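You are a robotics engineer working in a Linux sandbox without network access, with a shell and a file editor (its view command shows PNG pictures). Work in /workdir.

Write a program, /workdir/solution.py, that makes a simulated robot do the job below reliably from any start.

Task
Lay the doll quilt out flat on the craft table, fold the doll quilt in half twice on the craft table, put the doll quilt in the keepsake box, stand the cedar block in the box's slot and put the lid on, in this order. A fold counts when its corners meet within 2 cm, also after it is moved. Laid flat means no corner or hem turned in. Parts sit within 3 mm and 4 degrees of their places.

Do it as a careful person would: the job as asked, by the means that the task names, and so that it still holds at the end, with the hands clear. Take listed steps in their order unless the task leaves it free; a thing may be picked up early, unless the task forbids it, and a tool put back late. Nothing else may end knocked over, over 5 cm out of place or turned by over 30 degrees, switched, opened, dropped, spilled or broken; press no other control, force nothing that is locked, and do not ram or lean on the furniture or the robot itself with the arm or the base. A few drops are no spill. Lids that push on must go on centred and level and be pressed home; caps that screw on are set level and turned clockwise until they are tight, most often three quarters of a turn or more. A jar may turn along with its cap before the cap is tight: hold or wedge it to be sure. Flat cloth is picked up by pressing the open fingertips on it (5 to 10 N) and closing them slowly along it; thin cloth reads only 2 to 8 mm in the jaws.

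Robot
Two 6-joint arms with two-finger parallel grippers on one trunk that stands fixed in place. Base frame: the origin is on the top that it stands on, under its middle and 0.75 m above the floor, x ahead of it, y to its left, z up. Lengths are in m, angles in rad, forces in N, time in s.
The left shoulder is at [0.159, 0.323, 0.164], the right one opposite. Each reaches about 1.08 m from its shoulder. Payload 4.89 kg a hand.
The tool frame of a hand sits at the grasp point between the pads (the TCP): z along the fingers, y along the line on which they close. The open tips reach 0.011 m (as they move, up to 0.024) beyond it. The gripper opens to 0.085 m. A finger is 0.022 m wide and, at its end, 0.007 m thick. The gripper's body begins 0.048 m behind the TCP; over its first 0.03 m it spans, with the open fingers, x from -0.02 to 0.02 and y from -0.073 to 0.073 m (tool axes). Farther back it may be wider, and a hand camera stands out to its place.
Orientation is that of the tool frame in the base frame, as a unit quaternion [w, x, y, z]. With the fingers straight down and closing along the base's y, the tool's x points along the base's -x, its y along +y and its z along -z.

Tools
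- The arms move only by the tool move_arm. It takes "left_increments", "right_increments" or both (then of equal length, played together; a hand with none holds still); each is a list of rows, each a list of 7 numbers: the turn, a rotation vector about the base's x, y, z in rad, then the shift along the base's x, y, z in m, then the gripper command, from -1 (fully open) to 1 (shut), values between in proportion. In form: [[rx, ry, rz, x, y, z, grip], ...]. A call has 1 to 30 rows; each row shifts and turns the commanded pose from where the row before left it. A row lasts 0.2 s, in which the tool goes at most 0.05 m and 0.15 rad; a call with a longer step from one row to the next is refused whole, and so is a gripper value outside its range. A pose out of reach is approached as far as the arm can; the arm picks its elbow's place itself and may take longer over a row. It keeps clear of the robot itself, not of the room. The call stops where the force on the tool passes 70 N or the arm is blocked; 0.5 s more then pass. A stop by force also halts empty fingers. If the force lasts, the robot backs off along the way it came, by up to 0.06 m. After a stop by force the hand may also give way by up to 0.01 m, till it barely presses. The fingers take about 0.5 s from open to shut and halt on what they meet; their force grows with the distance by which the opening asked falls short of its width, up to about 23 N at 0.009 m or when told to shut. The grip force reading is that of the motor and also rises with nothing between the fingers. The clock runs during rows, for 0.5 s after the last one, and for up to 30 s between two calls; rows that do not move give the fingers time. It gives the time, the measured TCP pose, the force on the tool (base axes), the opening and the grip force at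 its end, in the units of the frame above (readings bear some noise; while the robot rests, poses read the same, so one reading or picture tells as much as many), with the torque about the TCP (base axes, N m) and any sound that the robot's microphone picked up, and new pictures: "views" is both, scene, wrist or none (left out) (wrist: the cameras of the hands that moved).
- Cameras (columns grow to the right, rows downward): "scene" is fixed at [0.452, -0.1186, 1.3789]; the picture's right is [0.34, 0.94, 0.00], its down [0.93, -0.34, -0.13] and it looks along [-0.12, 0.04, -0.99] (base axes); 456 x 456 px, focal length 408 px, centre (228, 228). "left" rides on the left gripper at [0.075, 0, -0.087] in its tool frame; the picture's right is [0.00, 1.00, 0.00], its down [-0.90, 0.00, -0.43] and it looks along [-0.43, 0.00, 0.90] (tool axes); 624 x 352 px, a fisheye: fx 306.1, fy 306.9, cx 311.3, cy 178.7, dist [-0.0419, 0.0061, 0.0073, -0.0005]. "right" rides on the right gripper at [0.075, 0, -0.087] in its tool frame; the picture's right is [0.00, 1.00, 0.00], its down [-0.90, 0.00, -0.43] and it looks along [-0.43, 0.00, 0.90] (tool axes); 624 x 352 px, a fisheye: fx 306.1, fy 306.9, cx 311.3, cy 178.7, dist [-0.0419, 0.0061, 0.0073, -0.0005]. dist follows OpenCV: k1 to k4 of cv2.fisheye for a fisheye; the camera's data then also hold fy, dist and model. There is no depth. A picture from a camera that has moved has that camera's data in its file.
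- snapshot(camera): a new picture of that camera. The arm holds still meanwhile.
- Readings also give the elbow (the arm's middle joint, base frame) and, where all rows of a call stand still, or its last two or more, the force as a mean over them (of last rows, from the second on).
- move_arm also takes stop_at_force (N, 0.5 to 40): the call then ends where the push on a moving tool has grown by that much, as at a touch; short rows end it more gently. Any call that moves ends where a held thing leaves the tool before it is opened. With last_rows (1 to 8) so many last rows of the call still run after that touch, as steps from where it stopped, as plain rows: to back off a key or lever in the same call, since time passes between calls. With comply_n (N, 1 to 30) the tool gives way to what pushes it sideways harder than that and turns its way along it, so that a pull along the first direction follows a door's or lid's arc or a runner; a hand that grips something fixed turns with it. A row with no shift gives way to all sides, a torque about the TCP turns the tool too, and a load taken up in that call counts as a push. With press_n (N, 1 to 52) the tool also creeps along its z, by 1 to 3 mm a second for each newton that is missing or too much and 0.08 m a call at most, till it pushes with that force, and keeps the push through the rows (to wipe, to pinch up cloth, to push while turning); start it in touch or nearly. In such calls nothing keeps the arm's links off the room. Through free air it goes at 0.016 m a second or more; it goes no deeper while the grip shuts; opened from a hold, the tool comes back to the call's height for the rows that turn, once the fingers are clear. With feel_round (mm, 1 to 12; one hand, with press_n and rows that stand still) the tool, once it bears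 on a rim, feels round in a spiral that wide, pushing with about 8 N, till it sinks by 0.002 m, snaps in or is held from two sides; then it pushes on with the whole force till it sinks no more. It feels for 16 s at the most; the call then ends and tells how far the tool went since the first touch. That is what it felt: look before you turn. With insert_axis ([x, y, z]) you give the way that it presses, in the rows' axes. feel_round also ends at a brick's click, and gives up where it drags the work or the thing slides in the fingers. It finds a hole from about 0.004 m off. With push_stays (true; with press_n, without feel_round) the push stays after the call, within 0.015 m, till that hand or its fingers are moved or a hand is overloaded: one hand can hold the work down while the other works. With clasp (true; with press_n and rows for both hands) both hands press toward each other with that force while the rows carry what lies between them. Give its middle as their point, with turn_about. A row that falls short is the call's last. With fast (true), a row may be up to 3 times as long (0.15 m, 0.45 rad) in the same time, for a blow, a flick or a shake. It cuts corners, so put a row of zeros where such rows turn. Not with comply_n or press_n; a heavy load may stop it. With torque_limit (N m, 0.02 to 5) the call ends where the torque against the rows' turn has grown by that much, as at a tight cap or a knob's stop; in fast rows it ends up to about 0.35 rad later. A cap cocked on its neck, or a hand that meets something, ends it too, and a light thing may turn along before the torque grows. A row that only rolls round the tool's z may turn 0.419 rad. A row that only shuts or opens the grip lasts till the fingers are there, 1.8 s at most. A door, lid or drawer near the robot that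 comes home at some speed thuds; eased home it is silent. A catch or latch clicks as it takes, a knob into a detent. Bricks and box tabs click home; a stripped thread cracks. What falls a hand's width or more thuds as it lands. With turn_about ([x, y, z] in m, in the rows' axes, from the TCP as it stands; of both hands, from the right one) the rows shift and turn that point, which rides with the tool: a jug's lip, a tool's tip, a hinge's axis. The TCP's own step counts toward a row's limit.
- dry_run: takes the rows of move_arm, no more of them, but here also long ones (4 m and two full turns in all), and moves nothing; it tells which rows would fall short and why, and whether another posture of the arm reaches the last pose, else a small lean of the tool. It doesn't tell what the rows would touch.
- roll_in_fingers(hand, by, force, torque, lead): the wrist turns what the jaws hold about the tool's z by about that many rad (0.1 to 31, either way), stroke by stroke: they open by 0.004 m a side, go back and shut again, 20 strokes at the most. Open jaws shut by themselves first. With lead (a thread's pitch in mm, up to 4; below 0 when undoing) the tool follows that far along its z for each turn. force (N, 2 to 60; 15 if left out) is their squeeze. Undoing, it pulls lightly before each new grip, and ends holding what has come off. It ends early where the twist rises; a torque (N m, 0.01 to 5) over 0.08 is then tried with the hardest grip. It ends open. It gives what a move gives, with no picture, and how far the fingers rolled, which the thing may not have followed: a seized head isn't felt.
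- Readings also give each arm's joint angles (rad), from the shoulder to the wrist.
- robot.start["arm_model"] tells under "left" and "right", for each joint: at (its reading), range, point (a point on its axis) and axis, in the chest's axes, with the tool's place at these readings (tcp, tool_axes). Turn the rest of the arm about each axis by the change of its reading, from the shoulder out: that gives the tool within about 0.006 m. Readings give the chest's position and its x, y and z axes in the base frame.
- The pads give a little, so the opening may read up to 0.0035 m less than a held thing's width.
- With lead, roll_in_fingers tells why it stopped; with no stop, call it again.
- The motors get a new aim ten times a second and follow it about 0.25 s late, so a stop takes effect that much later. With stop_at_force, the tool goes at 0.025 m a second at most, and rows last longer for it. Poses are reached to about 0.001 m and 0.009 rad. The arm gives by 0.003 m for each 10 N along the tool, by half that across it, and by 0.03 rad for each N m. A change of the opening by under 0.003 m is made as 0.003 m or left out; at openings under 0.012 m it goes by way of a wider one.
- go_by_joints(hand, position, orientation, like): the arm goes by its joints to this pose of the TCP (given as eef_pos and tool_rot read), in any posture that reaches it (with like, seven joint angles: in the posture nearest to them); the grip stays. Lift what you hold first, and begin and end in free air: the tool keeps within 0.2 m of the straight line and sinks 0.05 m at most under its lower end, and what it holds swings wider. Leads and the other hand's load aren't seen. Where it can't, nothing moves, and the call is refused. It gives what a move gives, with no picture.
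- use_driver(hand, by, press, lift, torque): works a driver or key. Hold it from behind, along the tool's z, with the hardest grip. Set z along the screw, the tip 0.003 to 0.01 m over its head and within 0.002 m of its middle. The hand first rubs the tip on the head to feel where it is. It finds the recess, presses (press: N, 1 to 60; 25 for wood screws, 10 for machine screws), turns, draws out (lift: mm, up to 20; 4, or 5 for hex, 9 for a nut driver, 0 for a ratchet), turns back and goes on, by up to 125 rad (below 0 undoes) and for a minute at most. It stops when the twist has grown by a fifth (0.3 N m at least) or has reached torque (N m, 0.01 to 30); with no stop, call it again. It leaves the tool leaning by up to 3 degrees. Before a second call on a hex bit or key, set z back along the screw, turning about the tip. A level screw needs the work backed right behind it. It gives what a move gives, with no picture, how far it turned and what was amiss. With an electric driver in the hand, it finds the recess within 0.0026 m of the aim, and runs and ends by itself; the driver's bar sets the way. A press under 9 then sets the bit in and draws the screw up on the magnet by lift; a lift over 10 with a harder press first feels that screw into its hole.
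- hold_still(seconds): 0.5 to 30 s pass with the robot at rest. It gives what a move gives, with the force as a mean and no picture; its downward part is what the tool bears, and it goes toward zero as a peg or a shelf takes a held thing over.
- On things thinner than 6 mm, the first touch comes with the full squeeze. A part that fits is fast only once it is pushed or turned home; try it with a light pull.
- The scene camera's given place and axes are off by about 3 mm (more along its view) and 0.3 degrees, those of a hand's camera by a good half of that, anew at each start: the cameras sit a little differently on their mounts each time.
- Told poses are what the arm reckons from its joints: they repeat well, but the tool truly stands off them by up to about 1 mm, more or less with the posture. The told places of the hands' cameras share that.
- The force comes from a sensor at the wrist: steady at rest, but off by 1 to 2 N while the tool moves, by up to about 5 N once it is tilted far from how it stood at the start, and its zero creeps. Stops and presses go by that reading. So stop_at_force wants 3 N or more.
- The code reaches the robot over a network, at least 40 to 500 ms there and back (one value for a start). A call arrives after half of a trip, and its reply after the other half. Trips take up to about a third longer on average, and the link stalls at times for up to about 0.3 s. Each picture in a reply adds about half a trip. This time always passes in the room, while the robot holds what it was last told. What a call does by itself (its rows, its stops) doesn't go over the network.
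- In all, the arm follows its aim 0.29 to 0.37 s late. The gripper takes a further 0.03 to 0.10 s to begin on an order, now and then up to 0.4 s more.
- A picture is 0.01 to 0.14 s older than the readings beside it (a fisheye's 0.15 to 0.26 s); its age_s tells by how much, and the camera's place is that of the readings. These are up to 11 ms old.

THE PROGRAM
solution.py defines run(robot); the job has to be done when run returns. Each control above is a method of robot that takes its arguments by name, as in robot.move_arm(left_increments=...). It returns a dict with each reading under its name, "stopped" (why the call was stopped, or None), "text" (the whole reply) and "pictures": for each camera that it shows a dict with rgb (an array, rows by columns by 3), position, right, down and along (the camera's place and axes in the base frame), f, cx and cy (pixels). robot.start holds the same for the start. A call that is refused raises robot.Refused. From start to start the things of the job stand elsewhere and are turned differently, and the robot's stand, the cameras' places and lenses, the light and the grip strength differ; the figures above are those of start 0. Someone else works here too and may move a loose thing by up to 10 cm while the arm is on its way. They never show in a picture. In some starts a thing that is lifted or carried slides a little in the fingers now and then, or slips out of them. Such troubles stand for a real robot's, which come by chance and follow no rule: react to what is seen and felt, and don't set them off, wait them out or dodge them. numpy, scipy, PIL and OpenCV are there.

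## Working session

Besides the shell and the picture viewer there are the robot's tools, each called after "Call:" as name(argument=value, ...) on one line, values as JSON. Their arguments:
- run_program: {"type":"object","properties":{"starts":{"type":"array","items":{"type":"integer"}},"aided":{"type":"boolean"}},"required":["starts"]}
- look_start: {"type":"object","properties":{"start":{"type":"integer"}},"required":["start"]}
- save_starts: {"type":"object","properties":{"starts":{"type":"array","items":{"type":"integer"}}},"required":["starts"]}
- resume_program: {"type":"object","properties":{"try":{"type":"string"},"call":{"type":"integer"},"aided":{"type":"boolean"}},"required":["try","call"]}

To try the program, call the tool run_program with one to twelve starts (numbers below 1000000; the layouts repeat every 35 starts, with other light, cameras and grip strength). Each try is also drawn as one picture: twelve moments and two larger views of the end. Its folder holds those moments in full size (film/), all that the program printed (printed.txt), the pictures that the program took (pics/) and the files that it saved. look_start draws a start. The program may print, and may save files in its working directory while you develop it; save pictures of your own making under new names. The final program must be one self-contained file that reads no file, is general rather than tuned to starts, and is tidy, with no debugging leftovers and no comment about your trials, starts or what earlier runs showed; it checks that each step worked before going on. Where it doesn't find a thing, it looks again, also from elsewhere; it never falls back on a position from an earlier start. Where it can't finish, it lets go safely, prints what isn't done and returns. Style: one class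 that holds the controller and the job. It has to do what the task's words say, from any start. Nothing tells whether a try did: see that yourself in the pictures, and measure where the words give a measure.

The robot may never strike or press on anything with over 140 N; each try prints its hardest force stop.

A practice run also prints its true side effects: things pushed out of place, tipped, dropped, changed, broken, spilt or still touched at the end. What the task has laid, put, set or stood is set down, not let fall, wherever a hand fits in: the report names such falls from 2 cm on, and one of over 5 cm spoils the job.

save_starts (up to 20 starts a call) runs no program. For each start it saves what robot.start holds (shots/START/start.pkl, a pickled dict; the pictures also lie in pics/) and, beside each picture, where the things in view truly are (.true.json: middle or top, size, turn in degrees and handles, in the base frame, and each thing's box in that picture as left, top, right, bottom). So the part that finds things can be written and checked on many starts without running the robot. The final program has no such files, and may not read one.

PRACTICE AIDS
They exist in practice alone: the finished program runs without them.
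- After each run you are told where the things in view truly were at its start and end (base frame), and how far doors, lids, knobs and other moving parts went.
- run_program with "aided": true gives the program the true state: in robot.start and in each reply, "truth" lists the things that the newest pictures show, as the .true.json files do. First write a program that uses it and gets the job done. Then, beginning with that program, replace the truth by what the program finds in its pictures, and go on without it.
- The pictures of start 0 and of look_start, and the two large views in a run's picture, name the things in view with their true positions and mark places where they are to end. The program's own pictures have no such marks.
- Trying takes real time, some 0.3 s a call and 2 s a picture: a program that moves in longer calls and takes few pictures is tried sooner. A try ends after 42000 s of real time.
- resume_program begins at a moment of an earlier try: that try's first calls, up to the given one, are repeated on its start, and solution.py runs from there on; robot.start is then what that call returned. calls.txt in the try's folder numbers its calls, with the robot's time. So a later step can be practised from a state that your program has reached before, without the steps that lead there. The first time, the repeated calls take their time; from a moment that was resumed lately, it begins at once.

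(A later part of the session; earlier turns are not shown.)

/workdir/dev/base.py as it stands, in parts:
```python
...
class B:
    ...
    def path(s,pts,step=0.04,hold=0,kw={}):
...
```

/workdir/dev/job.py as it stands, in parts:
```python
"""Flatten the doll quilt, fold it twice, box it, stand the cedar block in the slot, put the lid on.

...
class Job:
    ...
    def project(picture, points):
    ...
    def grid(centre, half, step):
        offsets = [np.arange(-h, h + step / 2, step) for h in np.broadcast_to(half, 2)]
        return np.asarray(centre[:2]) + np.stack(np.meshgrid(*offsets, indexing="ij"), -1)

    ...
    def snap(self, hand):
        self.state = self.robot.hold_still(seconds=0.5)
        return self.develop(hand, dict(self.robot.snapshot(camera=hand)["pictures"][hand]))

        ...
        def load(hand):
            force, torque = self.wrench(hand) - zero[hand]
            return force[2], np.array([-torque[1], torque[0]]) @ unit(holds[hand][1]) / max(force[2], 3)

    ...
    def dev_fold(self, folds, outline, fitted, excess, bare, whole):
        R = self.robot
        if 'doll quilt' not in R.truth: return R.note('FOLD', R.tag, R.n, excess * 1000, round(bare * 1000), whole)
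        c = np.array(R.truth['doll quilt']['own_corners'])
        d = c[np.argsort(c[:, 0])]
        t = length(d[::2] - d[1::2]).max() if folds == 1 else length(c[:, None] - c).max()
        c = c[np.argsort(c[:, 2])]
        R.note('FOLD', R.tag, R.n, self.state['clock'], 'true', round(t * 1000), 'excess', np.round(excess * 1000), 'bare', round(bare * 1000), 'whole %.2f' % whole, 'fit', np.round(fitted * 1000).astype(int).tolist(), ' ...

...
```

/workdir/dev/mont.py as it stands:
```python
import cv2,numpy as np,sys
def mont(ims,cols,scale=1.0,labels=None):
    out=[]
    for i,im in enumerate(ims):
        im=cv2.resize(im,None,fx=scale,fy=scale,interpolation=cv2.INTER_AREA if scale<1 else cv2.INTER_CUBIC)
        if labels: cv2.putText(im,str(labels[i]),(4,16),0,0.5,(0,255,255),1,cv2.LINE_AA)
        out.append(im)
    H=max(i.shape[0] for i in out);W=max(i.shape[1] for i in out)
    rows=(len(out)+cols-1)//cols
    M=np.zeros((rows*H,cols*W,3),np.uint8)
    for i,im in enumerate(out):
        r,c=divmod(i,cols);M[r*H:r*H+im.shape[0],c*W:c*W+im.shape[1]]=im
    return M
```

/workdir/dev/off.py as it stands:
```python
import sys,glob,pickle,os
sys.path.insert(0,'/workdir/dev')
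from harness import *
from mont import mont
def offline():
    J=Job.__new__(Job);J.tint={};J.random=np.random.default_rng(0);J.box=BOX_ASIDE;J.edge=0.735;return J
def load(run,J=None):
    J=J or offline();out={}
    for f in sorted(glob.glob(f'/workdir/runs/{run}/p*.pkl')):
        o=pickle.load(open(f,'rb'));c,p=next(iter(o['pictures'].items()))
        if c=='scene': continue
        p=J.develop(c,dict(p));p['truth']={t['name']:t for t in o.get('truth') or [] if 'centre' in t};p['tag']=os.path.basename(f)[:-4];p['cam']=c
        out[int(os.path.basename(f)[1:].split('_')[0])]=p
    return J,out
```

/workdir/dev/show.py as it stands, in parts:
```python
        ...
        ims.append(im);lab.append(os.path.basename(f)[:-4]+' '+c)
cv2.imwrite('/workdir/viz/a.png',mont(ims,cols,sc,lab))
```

```bash
cd /workdir && grep -A6 "FOLD quarter 38" runs/092_start4/log.txt | cut -c1-250; grep -A5 "FOLD quarter 28" runs/092_start6/log.txt | cut -c1-250; grep -A8 "FOLD half 21" runs/092_start9/log.txt | cut -c1-250; grep -A12 "FOLD quarter 34" runs/092_start3/log.txt | cut -c1-250; grep -h "top pinched" runs/092*/log.txt; grep -h "shut" runs/092*/log.txt | awk '{for(i=1;i<=NF;i++) if($i=="w") printf "%s/%s ",$(i+1),$(i+2)}'; echo; grep -B3 -A3 "70 N" runs/092*/log.txt | cut -c1-200
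```

```text
FOLD quarter 38 629.2 true 15 excess [7. 5.] bare 13 whole 0.93 fit [[256, -80], [446, -68], [432, 118], [238, 107]] corners [[0, 0, 1], [1, 6, 2], [-6, 0, 8], [6, 7, 13]]
  dragged {'left': array([-1.6,  0.3,  4.3]), 'right': array([-3.1,  0.4,  5.9])}
    dragged 39 tips [666, 94, 52] [664, -44, 52] w 0.0 0.0 f [ 0.6  0.2 -0.9] [-0.6  0.2 -0.8] corners [528, 117, 8] [535, 122, 2] [534, 116, 1] [541, 122, 13]
    up 40 tips [657, 95, 34] [657, -45, 35] w 0.0848 0.0853 f [ 0.7  0.4 -0.7] [-0.9 -0.8 -0.5] corners [528, 117, 8] [535, 122, 2] [534, 116, 1] [541, 122, 13]
FAILED 40 656.9 the quilt's end is not in the fingers
  top pinched {'left': 0.0024, 'right': 0.004}
  spread 0.15000853309062123
FOLD quarter 28 388.3 true 18 excess [6. 2.] bare 16 whole 0.89 fit [[262, -81], [444, -67], [429, 120], [238, 104]] corners [[0, 0, 1], [4, 1, 3], [-8, -9, 4], [8, -1, 7]]
  dragged {'left': array([-2.3, -0.6,  5.4]), 'right': array([-2. , -0.4,  4.9])}
    dragged 29 tips [715, 95, 52] [716, -44, 52] w 0.0 0.0 f [-1.  -0.8 -1.3] [ 0.4 -0.2  0.6] corners [577, 112, 4] [588, 121, 3] [585, 120, 1] [594, 119, 6]
    up 30 tips [707, 94, 36] [707, -45, 35] w 0.0851 0.0847 f [ 1.5  1.5 -0.9] [-1.  -1.7  2.6] corners [576, 112, 4] [588, 121, 3] [585, 120, 1] [593, 119, 6]
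FAILED 30 419.9 the quilt's end is not in the fingers
   ! 30 quarter right hand out of reach, approached as far as the arm can: row 7 (row 7: joint 3 at its end (1 is at the shoulder); short by 0.01 m and 0.0 rad)
FOLD half 21 419.1 true 14 excess [13.  1.] bare 8 whole 0.91 fit [[248, -74], [628, -74], [629, 114], [251, 113]] corners [[258, 109, 1], [254, 112, 2], [619, 112, 3], [631, 107, 7]]
  edge {'right': [-2.3, 2.9, 9.3, 9.7]}
  pinched {'right': 0.0032}
  far corner [0.629 0.114] [0.636 0.103] 89.92567236112042
    raised 23 tips [628, 114, 104] [594, -27, 84] w 0.0704 0.0028 f [-0.7  0.3  1. ] [ 1.5  1.8 -0.9] corners [639, 97, 6] [627, 101, 2] [258, 112, 2] [263, 110, 1]
FAILED 23 455.6 the quilt's end is not in the fingers
  top pinched {'left': 0.002, 'right': 0.0}
laid 25 507.0 (0.49, 0.028) corners 4
  edge {'left': [-1.9, 2.2, 8.9, 12.7], 'right': [-3.0, 2.0, 10.2, 7.9]}
FOLD quarter 34 500.2 true 14 excess [9. 4.] bare 11 whole 0.91 fit [[258, -89], [444, -77], [433, 111], [240, 99]] corners [[0, 0, 1], [-5, -1, 2], [-9, -11, 3], [-4, -4, 4]]
  dragged {'left': array([-2.1, -0.3,  6.1]), 'right': array([-2. ,  0.3,  5.5])}
    dragged 35 tips [664, 95, 52] [664, -44, 51] w 0.0 0.0 f [ 0.6 -0.5 -0.5] [ 0.8  0.2 -0.3] corners [531, 118, 4] [525, 112, 3] [529, 121, 2] [534, 122, 1]
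    up 36 tips [657, 95, 35] [658, -45, 34] w 0.085 0.085 f [ 1.5  1.  -0.5] [ 0.2  1.  -1. ] corners [530, 118, 4] [525, 112, 3] [529, 121, 2] [534, 122, 1]
    shut 38 tips [690, 96, 8] [690, -45, 9] w 0.0066 0.0043 f [0.8 0.7 1.9] [-1.1  0.2  3.4] corners [538, 122, 5] [531, 114, 3] [535, 122, 2] [539, 123, 1]
    hang 39 tips [541, 95, 259] [540, -44, 258] w 0.0059 0.0043 f [ 0.7 -1.1 -0.8] [ 0.8  0.5 -0.3] corners [531, 127, 115] [531, 115, 105] [535, 120, 107] [538, 116, 110]
    before 40 tips [348, -266, 259] [349, -406, 261] w 0.0059 0.0043 f [ 0.6 -0.8 -0.5] [0.8 1.4 0.7] corners [340, -237, 116] [339, -249, 105] [346, -244, 106] [348, -248, 110]
    down 42 tips [568, -264, 24] [570, -403, 24] w 0.0062 0.0043 f [-0.2 -0.1  1.1] [0.4 0.8 1. ] corners [492, -241, 21] [417, -247, 9] [424, -240, 9] [429, -239, 7]
    off 44 tips [598, -263, 142] [600, -403, 142] w 0.0304 0.0304 f [ 0.3 -0.2 -1. ] [0.4 0.5 0.4] corners [493, -241, 22] [416, -247, 9] [424, -240, 9] [429, -239, 7]
FOLD boxed 46 576.3 true 78 excess [6. 0.] bare 4 whole 0.00 fit [[424, -428], [606, -428], [607, -242], [415, -240]] corners [[0, 0, 7], [-13, -8, 9], [-5, -1, 9], [64, -2, 22]]
FAILED 46 576.3 the quilt's corners do not meet
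  top pinched {'right': 0.0}
laid 54 677.4 (0.25, 0.044) corners 2
  top pinched {'left': 0.0023, 'right': 0.0028}
  top pinched {'left': 0.0024, 'right': 0.0021}
  top pinched {'left': 0.0021, 'right': 0.0021}
  top pinched {'left': 0.0024, 'right': 0.0015}
  top pinched {'left': 0.0024, 'right': 0.0024}
  top pinched {'left': 0.0024, 'right': 0.0024}
  top pinched {'left': 0.0023, 'right': 0.0023}
  top pinched {'right': 0.0}
  top pinched {'right': 0.0023}
  top pinched {'left': 0.002, 'right': 0.0023}
  top pinched {'left': 0.0023, 'right': 0.0023}
  top pinched {'left': 0.0024, 'right': 0.002}
  top pinched {'left': 0.0024, 'right': 0.0024}
  top pinched {'left': 0.0024, 'right': 0.004}
  top pinched {'left': 0.0024, 'right': 0.002}
  top pinched {'left': 0.0112, 'right': 0.012}
  top pinched {'left': 0.0044}
  top pinched {'left': 0.0024, 'right': 0.0032}
  top pinched {'left': 0.0023, 'right': 0.0023}
  top pinched {'left': 0.0025, 'right': 0.0025}
  top pinched {'left': 0.0028, 'right': 0.0025}
  top pinched {'left': 0.0024, 'right': 0.0024}
  top pinched {'left': 0.002, 'right': 0.0}
  top pinched {'left': 0.002, 'right': 0.0056}
  top pinched {'left': 0.0024, 'right': 0.0084}
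  top pinched {'left': 0.002, 'right': 0.0024}
  top pinched {'left': 0.0024, 'right': 0.0024}
0.0028/0.0023 0.0071/0.0064 0.0024/0.0027 0.0057/0.0045 0.0023/0.0023 0.0066/0.0043 0.0031/0.0023 0.007/0.0043 0.0032/0.0024 0.0027/0.0032 0.0032/0.0024 0.0068/0.0052 0.0023/0.0027 0.0062/0.0043 0.0025/0.0025 0.0028/0.0028 0.0059/0.0045 0.0032/0.0024 0.0064/0.004 
runs/092_start4/log.txt-  dragged {'left': array([ 2.3, -0.3,  4.7]), 'right': array([ 2. , -0.5,  5.7])}
runs/092_start4/log.txt-smoothed 17 368.2 (0.92, 0.034) corners 3 flat False
runs/092_start4/log.txt-  edge {'left': [-2.6, 1.8, 9.7, 12.0], 'right': [-1.9, 2.1, 9.8, 18.1]}
runs/092_start4/log.txt:   stopped 19 close stopped in row 5 (right hand): the force on the tool passed its limit at 70 N (the readings are from after the stop); th
runs/092_start4/log.txt-  pinched {'left': 0.0032, 'right': 0.0024}
runs/092_start4/log.txt-  spread 0.33320001500600205
runs/092_start4/log.txt-laid 20 436.8 (1.0, 0.008) corners 4
--
runs/092_start9/log.txt-  dragged {'left': array([1.5, 1.1, 5.4]), 'right': array([2.6, 0.1, 6. ])}
runs/092_start9/log.txt-smoothed 47 1067.3 (0.99, 0.011) corners 4 flat False
runs/092_start9/log.txt-  edge {'left': [-3.2, 1.4, 8.6, 9.9], 'right': [-2.1, 2.2, 9.2, 23.1]}
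runs/092_start9/log.txt:   stopped 49 close stopped in row 7 (left hand): the force on the tool passed its limit at 70 N (the readings are from after the stop); the
runs/092_start9/log.txt-  pinched {'left': 0.0028, 'right': 0.0028}
runs/092_start9/log.txt-  spread 0.3314000150875072
runs/092_start9/log.txt-laid 50 1135.2 (0.97, 0.016) corners 3
```

```bash
cd /workdir && cat > dev/multi.py <<'E'
import sys,glob,pickle,os
sys.path.insert(0,'/workdir/dev')
from mont import *
# multi.py cols scale RUN:ids ...
ims=[];lab=[]
for a in sys.argv[3:]:
    run,ids=a.split(':');d='/workdir/runs/'+run.replace('_','_start')
    fs={int(os.path.basename(f)[1:].split('_')[0]):f for f in glob.glob(d+'/p*.pkl')}
    for n in ids.split(','):
        o=pickle.load(open(fs[int(n)],'rb'));c,p=next(iter(o['pictures'].items()))
        ims.append(p['rgb'][:,:,::-1].copy());lab.append(run+' '+os.path.basename(fs[int(n)])[:-4]+' '+c[0])
cv2.imwrite('/workdir/viz/a.png',mont(ims,int(sys.argv[1]),float(sys.argv[2]),lab))
E
python dev/multi.py 4 0.62 092_4:39,40,88,91 092_6:29,30 092_9:22,23 092_3:36,37,38,39,40,41,43,45
```

```text
(no output)
```

View /workdir/viz/a.png

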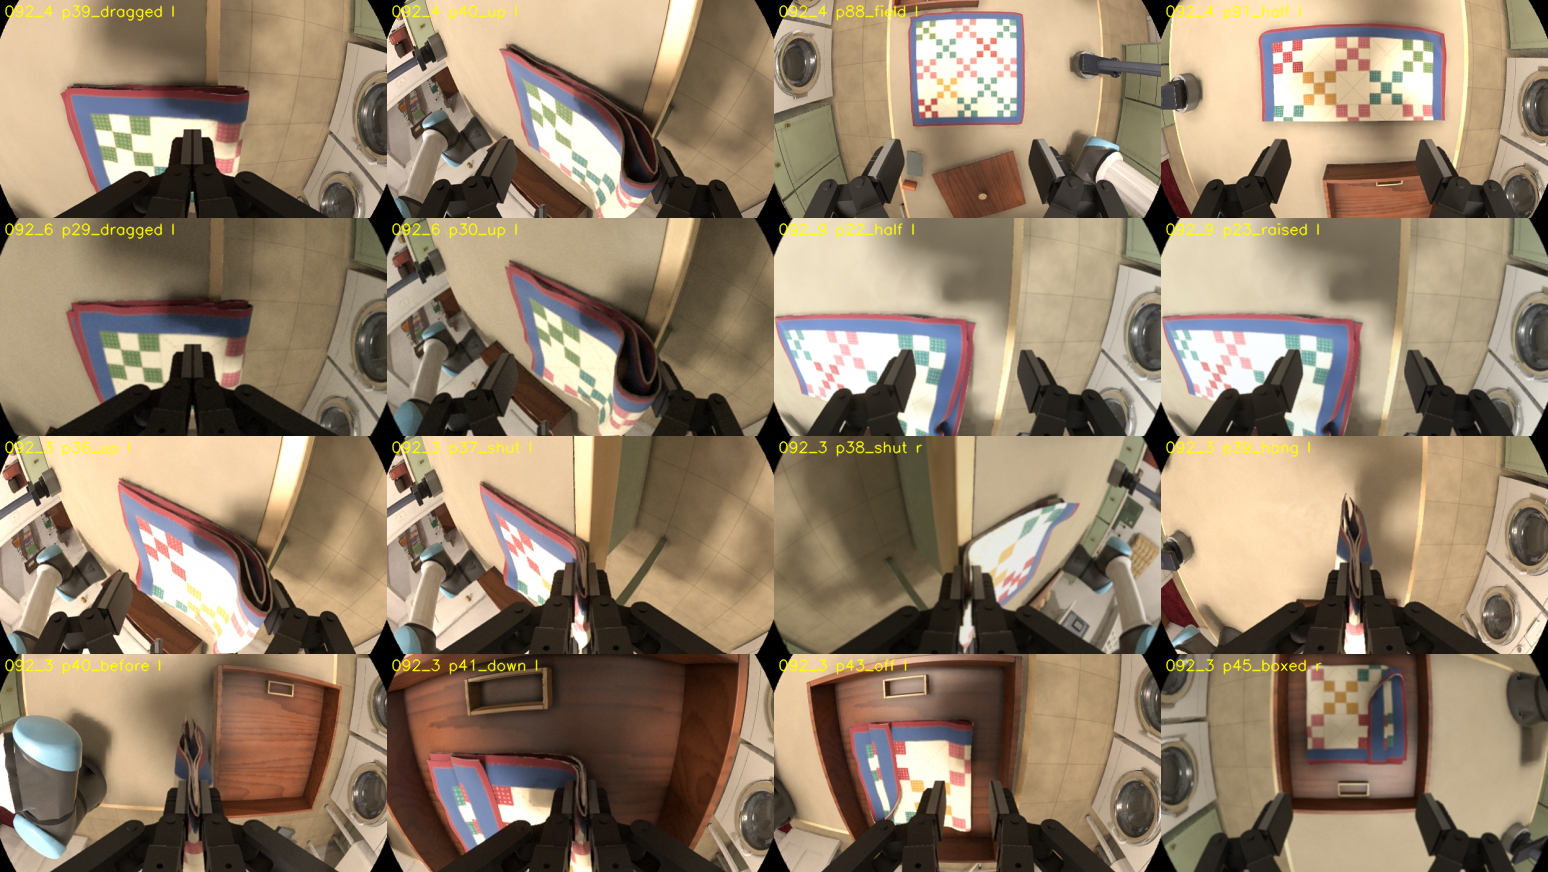

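```bash
cd /workdir && python - <<'E'
import sys;sys.path.insert(0,'dev')
from off import *
J,P=load('092_start4')
ims=[];lab=[]
for n,c,h in ((87,(0.44,0.05),0.25),(88,(0.44,0.05),0.25),(90,(0.28,0.08),0.07),(91,(0.28,0.08),0.07),(97,(0.28,0.08),0.07),(98,(0.28,0.08),0.07),(104,(0.28,0.08),0.07),(105,(0.56,0.08),0.07)):
    p=P[n];g=J.grid(c,h,h/180);px=J.project(p,np.insert(g,2,0.005,-1)).astype(np.float32)
    im=cv2.remap(p['rgb'][:,:,::-1].copy(),px,None,cv2.INTER_CUBIC)
    for q in p['truth']['doll quilt']['own_corners']:
        u=(np.array(q[:2])-g[0,0])/(h/180);cv2.drawMarker(im,(int(u[1]),int(u[0])),(0,255,0),cv2.MARKER_CROSS,8);cv2.putText(im,str(round(q[2]*1000)),(int(u[1])+5,int(u[0])),0,0.4,(0,255,0))
    ims.append(im);lab.append(p['tag'])
cv2.imwrite('viz/a.png',mont(ims,4,1,lab))
E
for a in 4:39 6:29 9:21 3:40 4:89 5:43; do echo $a $(grep snapshot runs/092_start${a%:*}/calls.txt | sed -n ${a#*:}p); done
```

```text
4:39 262 647.5 s snapshot
6:29 164 409.8 s snapshot
9:21 174 419.3 s snapshot
3:40 225 545.2 s snapshot
4:89 652 1616.8 s snapshot
5:43 217 505.8 s snapshot
```

View /workdir/viz/a.png

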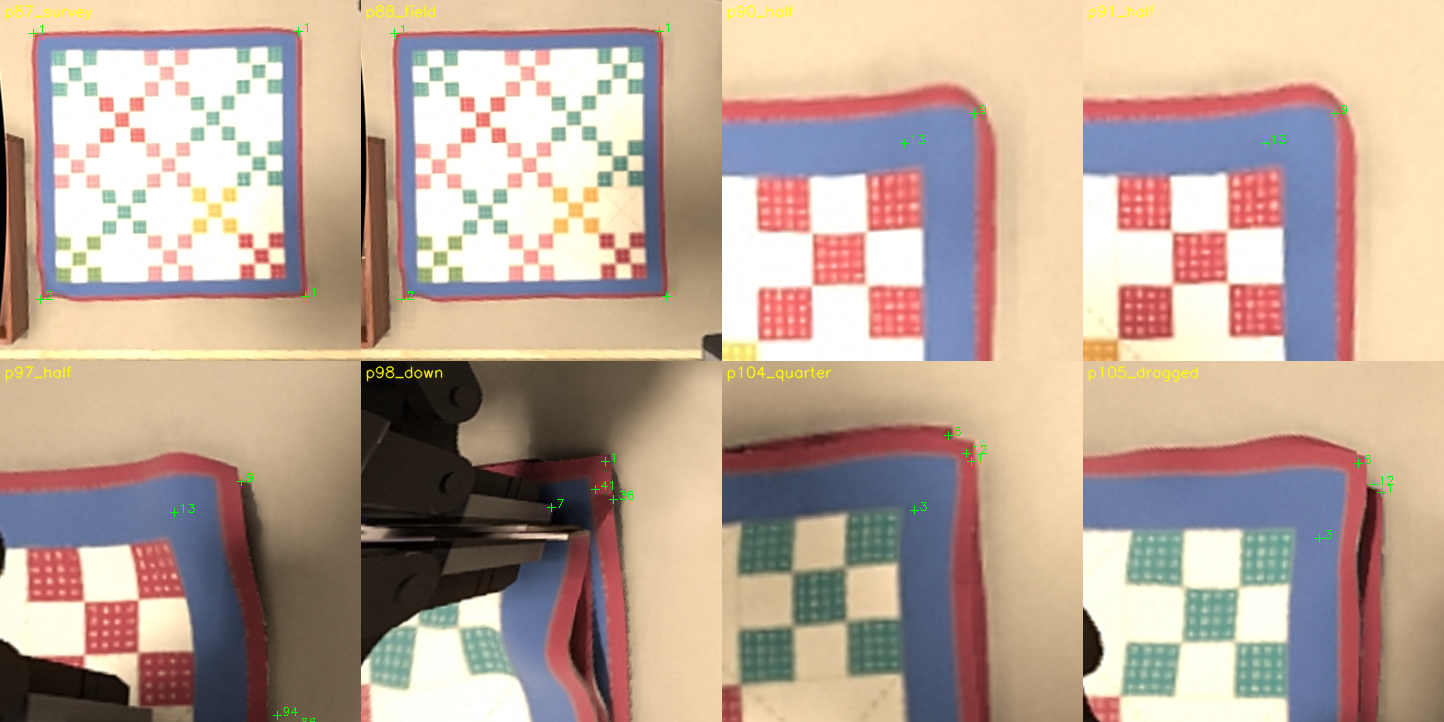

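```bash
cd /workdir && wc -l src/*.py && cat src/10_head.py src/20_motion.py src/70_job.py
```

```text
   91 src/10_head.py
  105 src/20_motion.py
   54 src/30_cameras.py
  193 src/40_find_rigid.py
  262 src/45_find_quilt.py
  339 src/50_quilt_steps.py
  174 src/60_rigid_steps.py
   81 src/70_job.py
 1299 total
"""Flatten the doll quilt, fold it twice, box it, stand the cedar block in the slot, put the lid on.

Lengths are in metres and angles in degrees, in the base frame. The pose of a hand is
[x, y, z, spin, lean_x, lean_y]: the fingers point down and close across the bearing `spin`,
and the hand's body then leans toward the vector `lean` by that vector's length.
The place of a thing is [x, y, yaw].
"""
from types import SimpleNamespace

import cv2
import numpy as np
from scipy.ndimage import binary_fill_holes, map_coordinates
from scipy.optimize import least_squares
from scipy.sparse.csgraph import shortest_path
from scipy.spatial.transform import Rotation

HANDS = ("left", "right")
SIDE = {"left": 1, "right": -1}
ARM_BASE = np.array([0.06, 0.42])            # the left arm's; the right one's is mirrored
CAMERA_MOUNT = np.array([0.075, 0.0, -0.087])
OPEN = 0.085

QUILT = 0.37                                 # side of the square quilt
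BORDER = 0.025                               # width of its blue border with the red binding
CORNER_HOLD = 0.022                          # how far from a corner the hem is taken
GRIP_SPREAD = 0.14                           # between the hands on the folded quilt
OVERHANG = 0.035                             # how far its end is slid over the table's edge
BOX_HALF = np.array([0.133, 0.153])          # half sides of the box and of its lid
RIM_Z = 0.064
FLOOR_Z = 0.006
LID_Z = 0.014                                # top face of the lid while it lies on the table
LID_RISE = 0.056                             # from there to its seat on the box
KNOB = 0.031                                 # height of the knob
SLOT_OFFSET = 0.1215                         # from the box's middle, along its long side
SLOT_Z = 0.024
BLOCK = np.array([0.05, 0.018, 0.044])

# How the table is shared out while the quilt is worked on.
WORK = np.array([0.455, 0.05])
FOLDED = np.array([0.44, 0.025])
BOX_ASIDE = np.array([0.52, -0.315, 0.0])
LID_ASIDE = np.array([0.33, 0.55])
HANDOVER = np.array([0.46, 0.08])


def unit(angle):
    return np.stack([np.cos(np.radians(angle)), np.sin(np.radians(angle))], -1)


def bearing(vector):
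    return np.degrees(np.arctan2(vector[..., 1], vector[..., 0]))


def wrap(angle, period=360.0):
    return (angle + period / 2) % period - period / 2


def length(vector):
    return np.linalg.norm(vector, axis=-1)


def placed(place, points):
    """Points given in a thing's own axes, in the base frame."""
    return place[:2] + np.asarray(points) @ np.array([unit(place[2]), unit(place[2] + 90)])


def gap(place, points):
    """How far points lie outside the outline of the box or the lid at this place."""
    offset = np.asarray(points)[..., :2] - place[:2]
    return np.max(np.abs(placed(np.array([0, 0, -place[2]]), offset)) - BOX_HALF, -1)


def attitude(spin, lean_x=0.0, lean_y=0.0):
    """The tool's axes as the columns of a matrix."""
    lean = Rotation.from_rotvec([-lean_y, lean_x, 0.0], degrees=True)
    return (lean * Rotation.from_euler("ZY", [spin, 180], degrees=True)).as_matrix()


class Job:
    """The controller and the job. A step that fails its check raises RuntimeError."""

    def __init__(self, robot):
        self.robot = robot
        self.state = robot.hold_still(seconds=0.5)
        self.jaw = {hand: OPEN for hand in HANDS}
        self.tint = {}
        self.random = np.random.default_rng(0)
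        self.box = np.array([0.48, -0.25])       # where to look first; yaws are added once they are seen
        self.lid = np.array([0.42, 0.4])
        self.home = self.edge = None
        self.folded = False
    # ------------------------------------------------------------------ motion

    def pose(self, hand):
        w, x, y, z = self.state[hand + "_tool_rot"]
        axes = Rotation.from_quat([x, y, z, w]).as_matrix()
        lean = unit(bearing(-axes[:2, 2])) * np.degrees(np.arccos(np.clip(-axes[2, 2], -1, 1)))
        spin = bearing((attitude(0, *lean).T @ axes)[:2, 0] * [1, -1])
        joints = np.degrees(self.state[hand + "_joint angles"])
        wound = SIDE[hand] * (joints[6] - joints[0])
        return np.array([*self.state[hand + "_eef_pos"], wound + wrap(spin - wound), *lean])

    def opening(self, hand):
        return self.state[hand + "_opening"]

    @staticmethod
    def heading(hand, point):
        """The spin at which the wrist is in the middle of its range over this point."""
        offset = np.asarray(point)[..., :2] - ARM_BASE * [1, SIDE[hand]]
        return bearing(offset) + SIDE[hand] * np.degrees(np.arcsin(0.133 / np.maximum(length(offset), 0.2)))

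    def spin_for(self, hand, point, spin, period=360.0):
        middle = self.heading(hand, point)
        return middle + np.clip(wrap(spin - middle, period), -165, 165)

    @staticmethod
    def overhang(width):
        """How far the fingertips reach beyond the tool point at this opening."""
        return np.sqrt(0.057 ** 2 - (width / 2 - 0.006) ** 2) - 0.033

    def tip_at(self, point, z, spin, lean=(0, 0), width=0.0, finger=None):
        """The pose with the fingertips, or the one on the side `finger`, at this point."""
        axes = attitude(spin, *lean)
        position = np.array([*point, z]) - axes[:, 2] * self.overhang(width)
        if finger is not None:
            position -= np.sign(axes[:2, 1] @ finger) * axes[:, 1] * width / 2
        return np.array([*position, spin, *lean])

    @staticmethod
    def row(start, end, width):
        turn = Rotation.from_matrix(attitude(*end[3:]) @ attitude(*start[3:]).T).as_rotvec()
        grip = float(np.clip(1 - 2 * width / OPEN, -1, 1))
        return [*turn.tolist(), *(end - start)[:3].tolist(), grip]

    def play(self, steps, **options):
        """Runs, for each hand, a list of (pose, opening) that begins where the hand is aimed.

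        Tells whether all rows ran.
        """
        rows = {hand: [self.row(a[0], *b) for a, b in zip(s, s[1:])] for hand, s in steps.items()}
        for hand, s in steps.items():
            self.jaw[hand] = s[-1][1]
        for first in range(0, len(next(iter(rows.values()))), 30):
            part = {hand + "_increments": r[first:first + 30] for hand, r in rows.items()}
            self.state = self.robot.move_arm(**part, **options)
            if self.state["stopped"]:
                return False
        return True

    def try_move(self, paths, speed=0.2, jaw=None, wait=0, **options):
        """Takes the hands in step through their poses and tells whether they got there."""
        paths = {hand: np.vstack([self.pose(hand), path]) for hand, path in paths.items()}
        legs = np.abs(np.diff(list(paths.values()), axis=1))
        turn = legs[..., 3] + length(legs[..., 4:])
        counts = np.ceil(np.maximum(length(legs[..., :3]) / (0.2 * speed), turn / 8).max(0) + 1e-6)
        steps = {}
        for hand, path in paths.items():
            poses = [path[0]]
            for start, end, count in zip(path, path[1:], counts):
                poses += list(np.linspace(start, end, int(count) + 1)[1:])
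            width = self.jaw[hand] if jaw is None else jaw
            steps[hand] = [(pose, width) for pose in poses + poses[-1:] * wait]
        return self.play(steps, **options) and all(
            length(self.pose(hand)[:3] - path[-1, :3]) < 0.012 for hand, path in paths.items())

    def move(self, paths, **options):
        if not self.try_move(paths, **options):
            raise RuntimeError(self.state["stopped"] or "a hand did not reach its pose")

    def shifted(self, hand, x=0.0, y=0.0, z=0.0):
        return self.pose(hand) + [x, y, z, 0, 0, 0]

    def travel(self, goals, height=0.16, **options):
        """Goes up, over and down to the goals."""
        paths = {}
        for hand, goal in goals.items():
            start, goal = self.pose(hand), np.asarray(goal, float)
            paths[hand] = [np.maximum(pose, [-1, -1, height, -999, -99, -99]) for pose in (start, goal)] + [goal]
        self.move(paths, **options)

    def park(self, *hands):
        goals = {hand: np.array([0.45, 0.56 * SIDE[hand], 0.3, 0, 0, 0]) for hand in hands}
        goals = {hand: goal for hand, goal in goals.items() if length((goal - self.pose(hand))[:3]) > 0.01}
        if goals:
            self.travel(goals, height=0.2)

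    def grip(self, hands, width, rows=4):
        self.play({hand: [(self.pose(hand), width)] * (rows + 1) for hand in hands})

    def touch(self, hand, depth, force=4.0):
        """Lowers the hand till it meets something, and tells whether it did."""
        self.try_move({hand: self.shifted(hand, z=-depth)}, stop_at_force=force)
        return bool(self.state["stopped"])

    def wrench(self, hand):
        return np.array([self.state[hand + "_wrist_force"], self.state[hand + "_torque"]])
    # ------------------------------------------------------------------ the job

    def let_go(self):
        """Sets down whatever the hands hold and draws them back."""
        laden = [hand for hand in HANDS if self.jaw[hand] == 0 and 0.0005 < self.opening(hand) < 0.012]
        if laden and self.pose(laden[0])[2] > 0.07:
            over = np.clip(WORK - np.mean([self.pose(hand)[:2] for hand in laden], 0), -0.1, 0.1)
            self.try_move({hand: self.shifted(hand, *over, 0.06 - self.pose(hand)[2]) for hand in laden}, speed=0.12)
        for hand in HANDS:
            if self.jaw[hand] == 0 and self.opening(hand) > 0.012:
                self.touch(hand, self.pose(hand)[2])
        for hand in HANDS:
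            self.grip([hand], min(OPEN, self.opening(hand) + 0.02))
        self.try_move({hand: self.shifted(hand, z=max(0, 0.15 - self.pose(hand)[2])) for hand in HANDS}, speed=0.1)
        self.park(*HANDS)

    def look_round(self):
        """Notes where the box belongs, as near to where it stands as the left hand reaches, and where the table ends."""
        self.park(*HANDS)
        self.find_box()
        offset = ARM_BASE - self.box[:2]
        self.home = self.box + [*unit(bearing(offset)) * max(length(offset) - 0.875, 0), 0]
        self.edge = self.feel_edge()
        self.park("left")

    def pack_quilt(self):
        """Lays the quilt flat, folds it twice and puts it in the box."""
        self.robot.tag = 'room'
        folded, self.folded = self.folded, False
        if not folded:
            self.make_room()
        corners = self.flatten(folded)
        self.folded = True
        self.robot.tag = 'field'
        self.fold_once(corners)
        self.park("right")
        self.robot.tag = 'half'
        self.fold_twice(self.check_fold("left", FOLDED, 1))
        self.park("left")
        self.robot.tag = 'box'
        self.slide_box(BOX_ASIDE)
        self.park("right")
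        self.robot.tag = 'quarter'
        self.box_quilt(self.check_fold("left", FOLDED - [QUILT / 4, 0], 2))
        self.park("left")
        self.robot.tag = 'boxed'
        outline = self.check_fold("right", self.box[:2], 2, FLOOR_Z)
        if gap(self.box, outline).max() > 0 or np.max((outline - self.box[:2]) @ unit(self.box[2] + 90)) > SLOT_OFFSET - 0.012:
            raise RuntimeError("the quilt does not lie clear of the box's walls and slot")
        self.robot.tag = 'block'

    def close_box(self):
        """Slides the box back to where it stood and puts the lid on."""
        self.robot.tag = 'lid'
        self.slide_box(self.home)
        self.park("right")
        self.put_lid()
        self.park("left")

    def persist(self, step, tries):
        """Tries a step till its checks pass, and tells whether they did."""
        for _ in range(tries):
            try:
                step()
                return True
            except (RuntimeError, self.robot.Refused) as error:
                print("Failed:", error)
                self.robot.note('FAILED', self.robot.n, self.state['clock'], error)
                self.let_go()
        return False

    def work(self):
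        steps = [(self.look_round, 3, "finding the box and the table's edge"),
                 (self.pack_quilt, 6, "laying the quilt flat, folding it twice and putting it in the box"),
                 (self.put_block, 6, "standing the cedar block in the slot"),
                 (self.close_box, 6, "putting the lid on")]
        for done, (step, tries, _) in enumerate(steps):
            if not self.persist(step, tries):
                print("Not done:", "; ".join(name for _, _, name in steps[done:]))
                return
        print("Done.")
```

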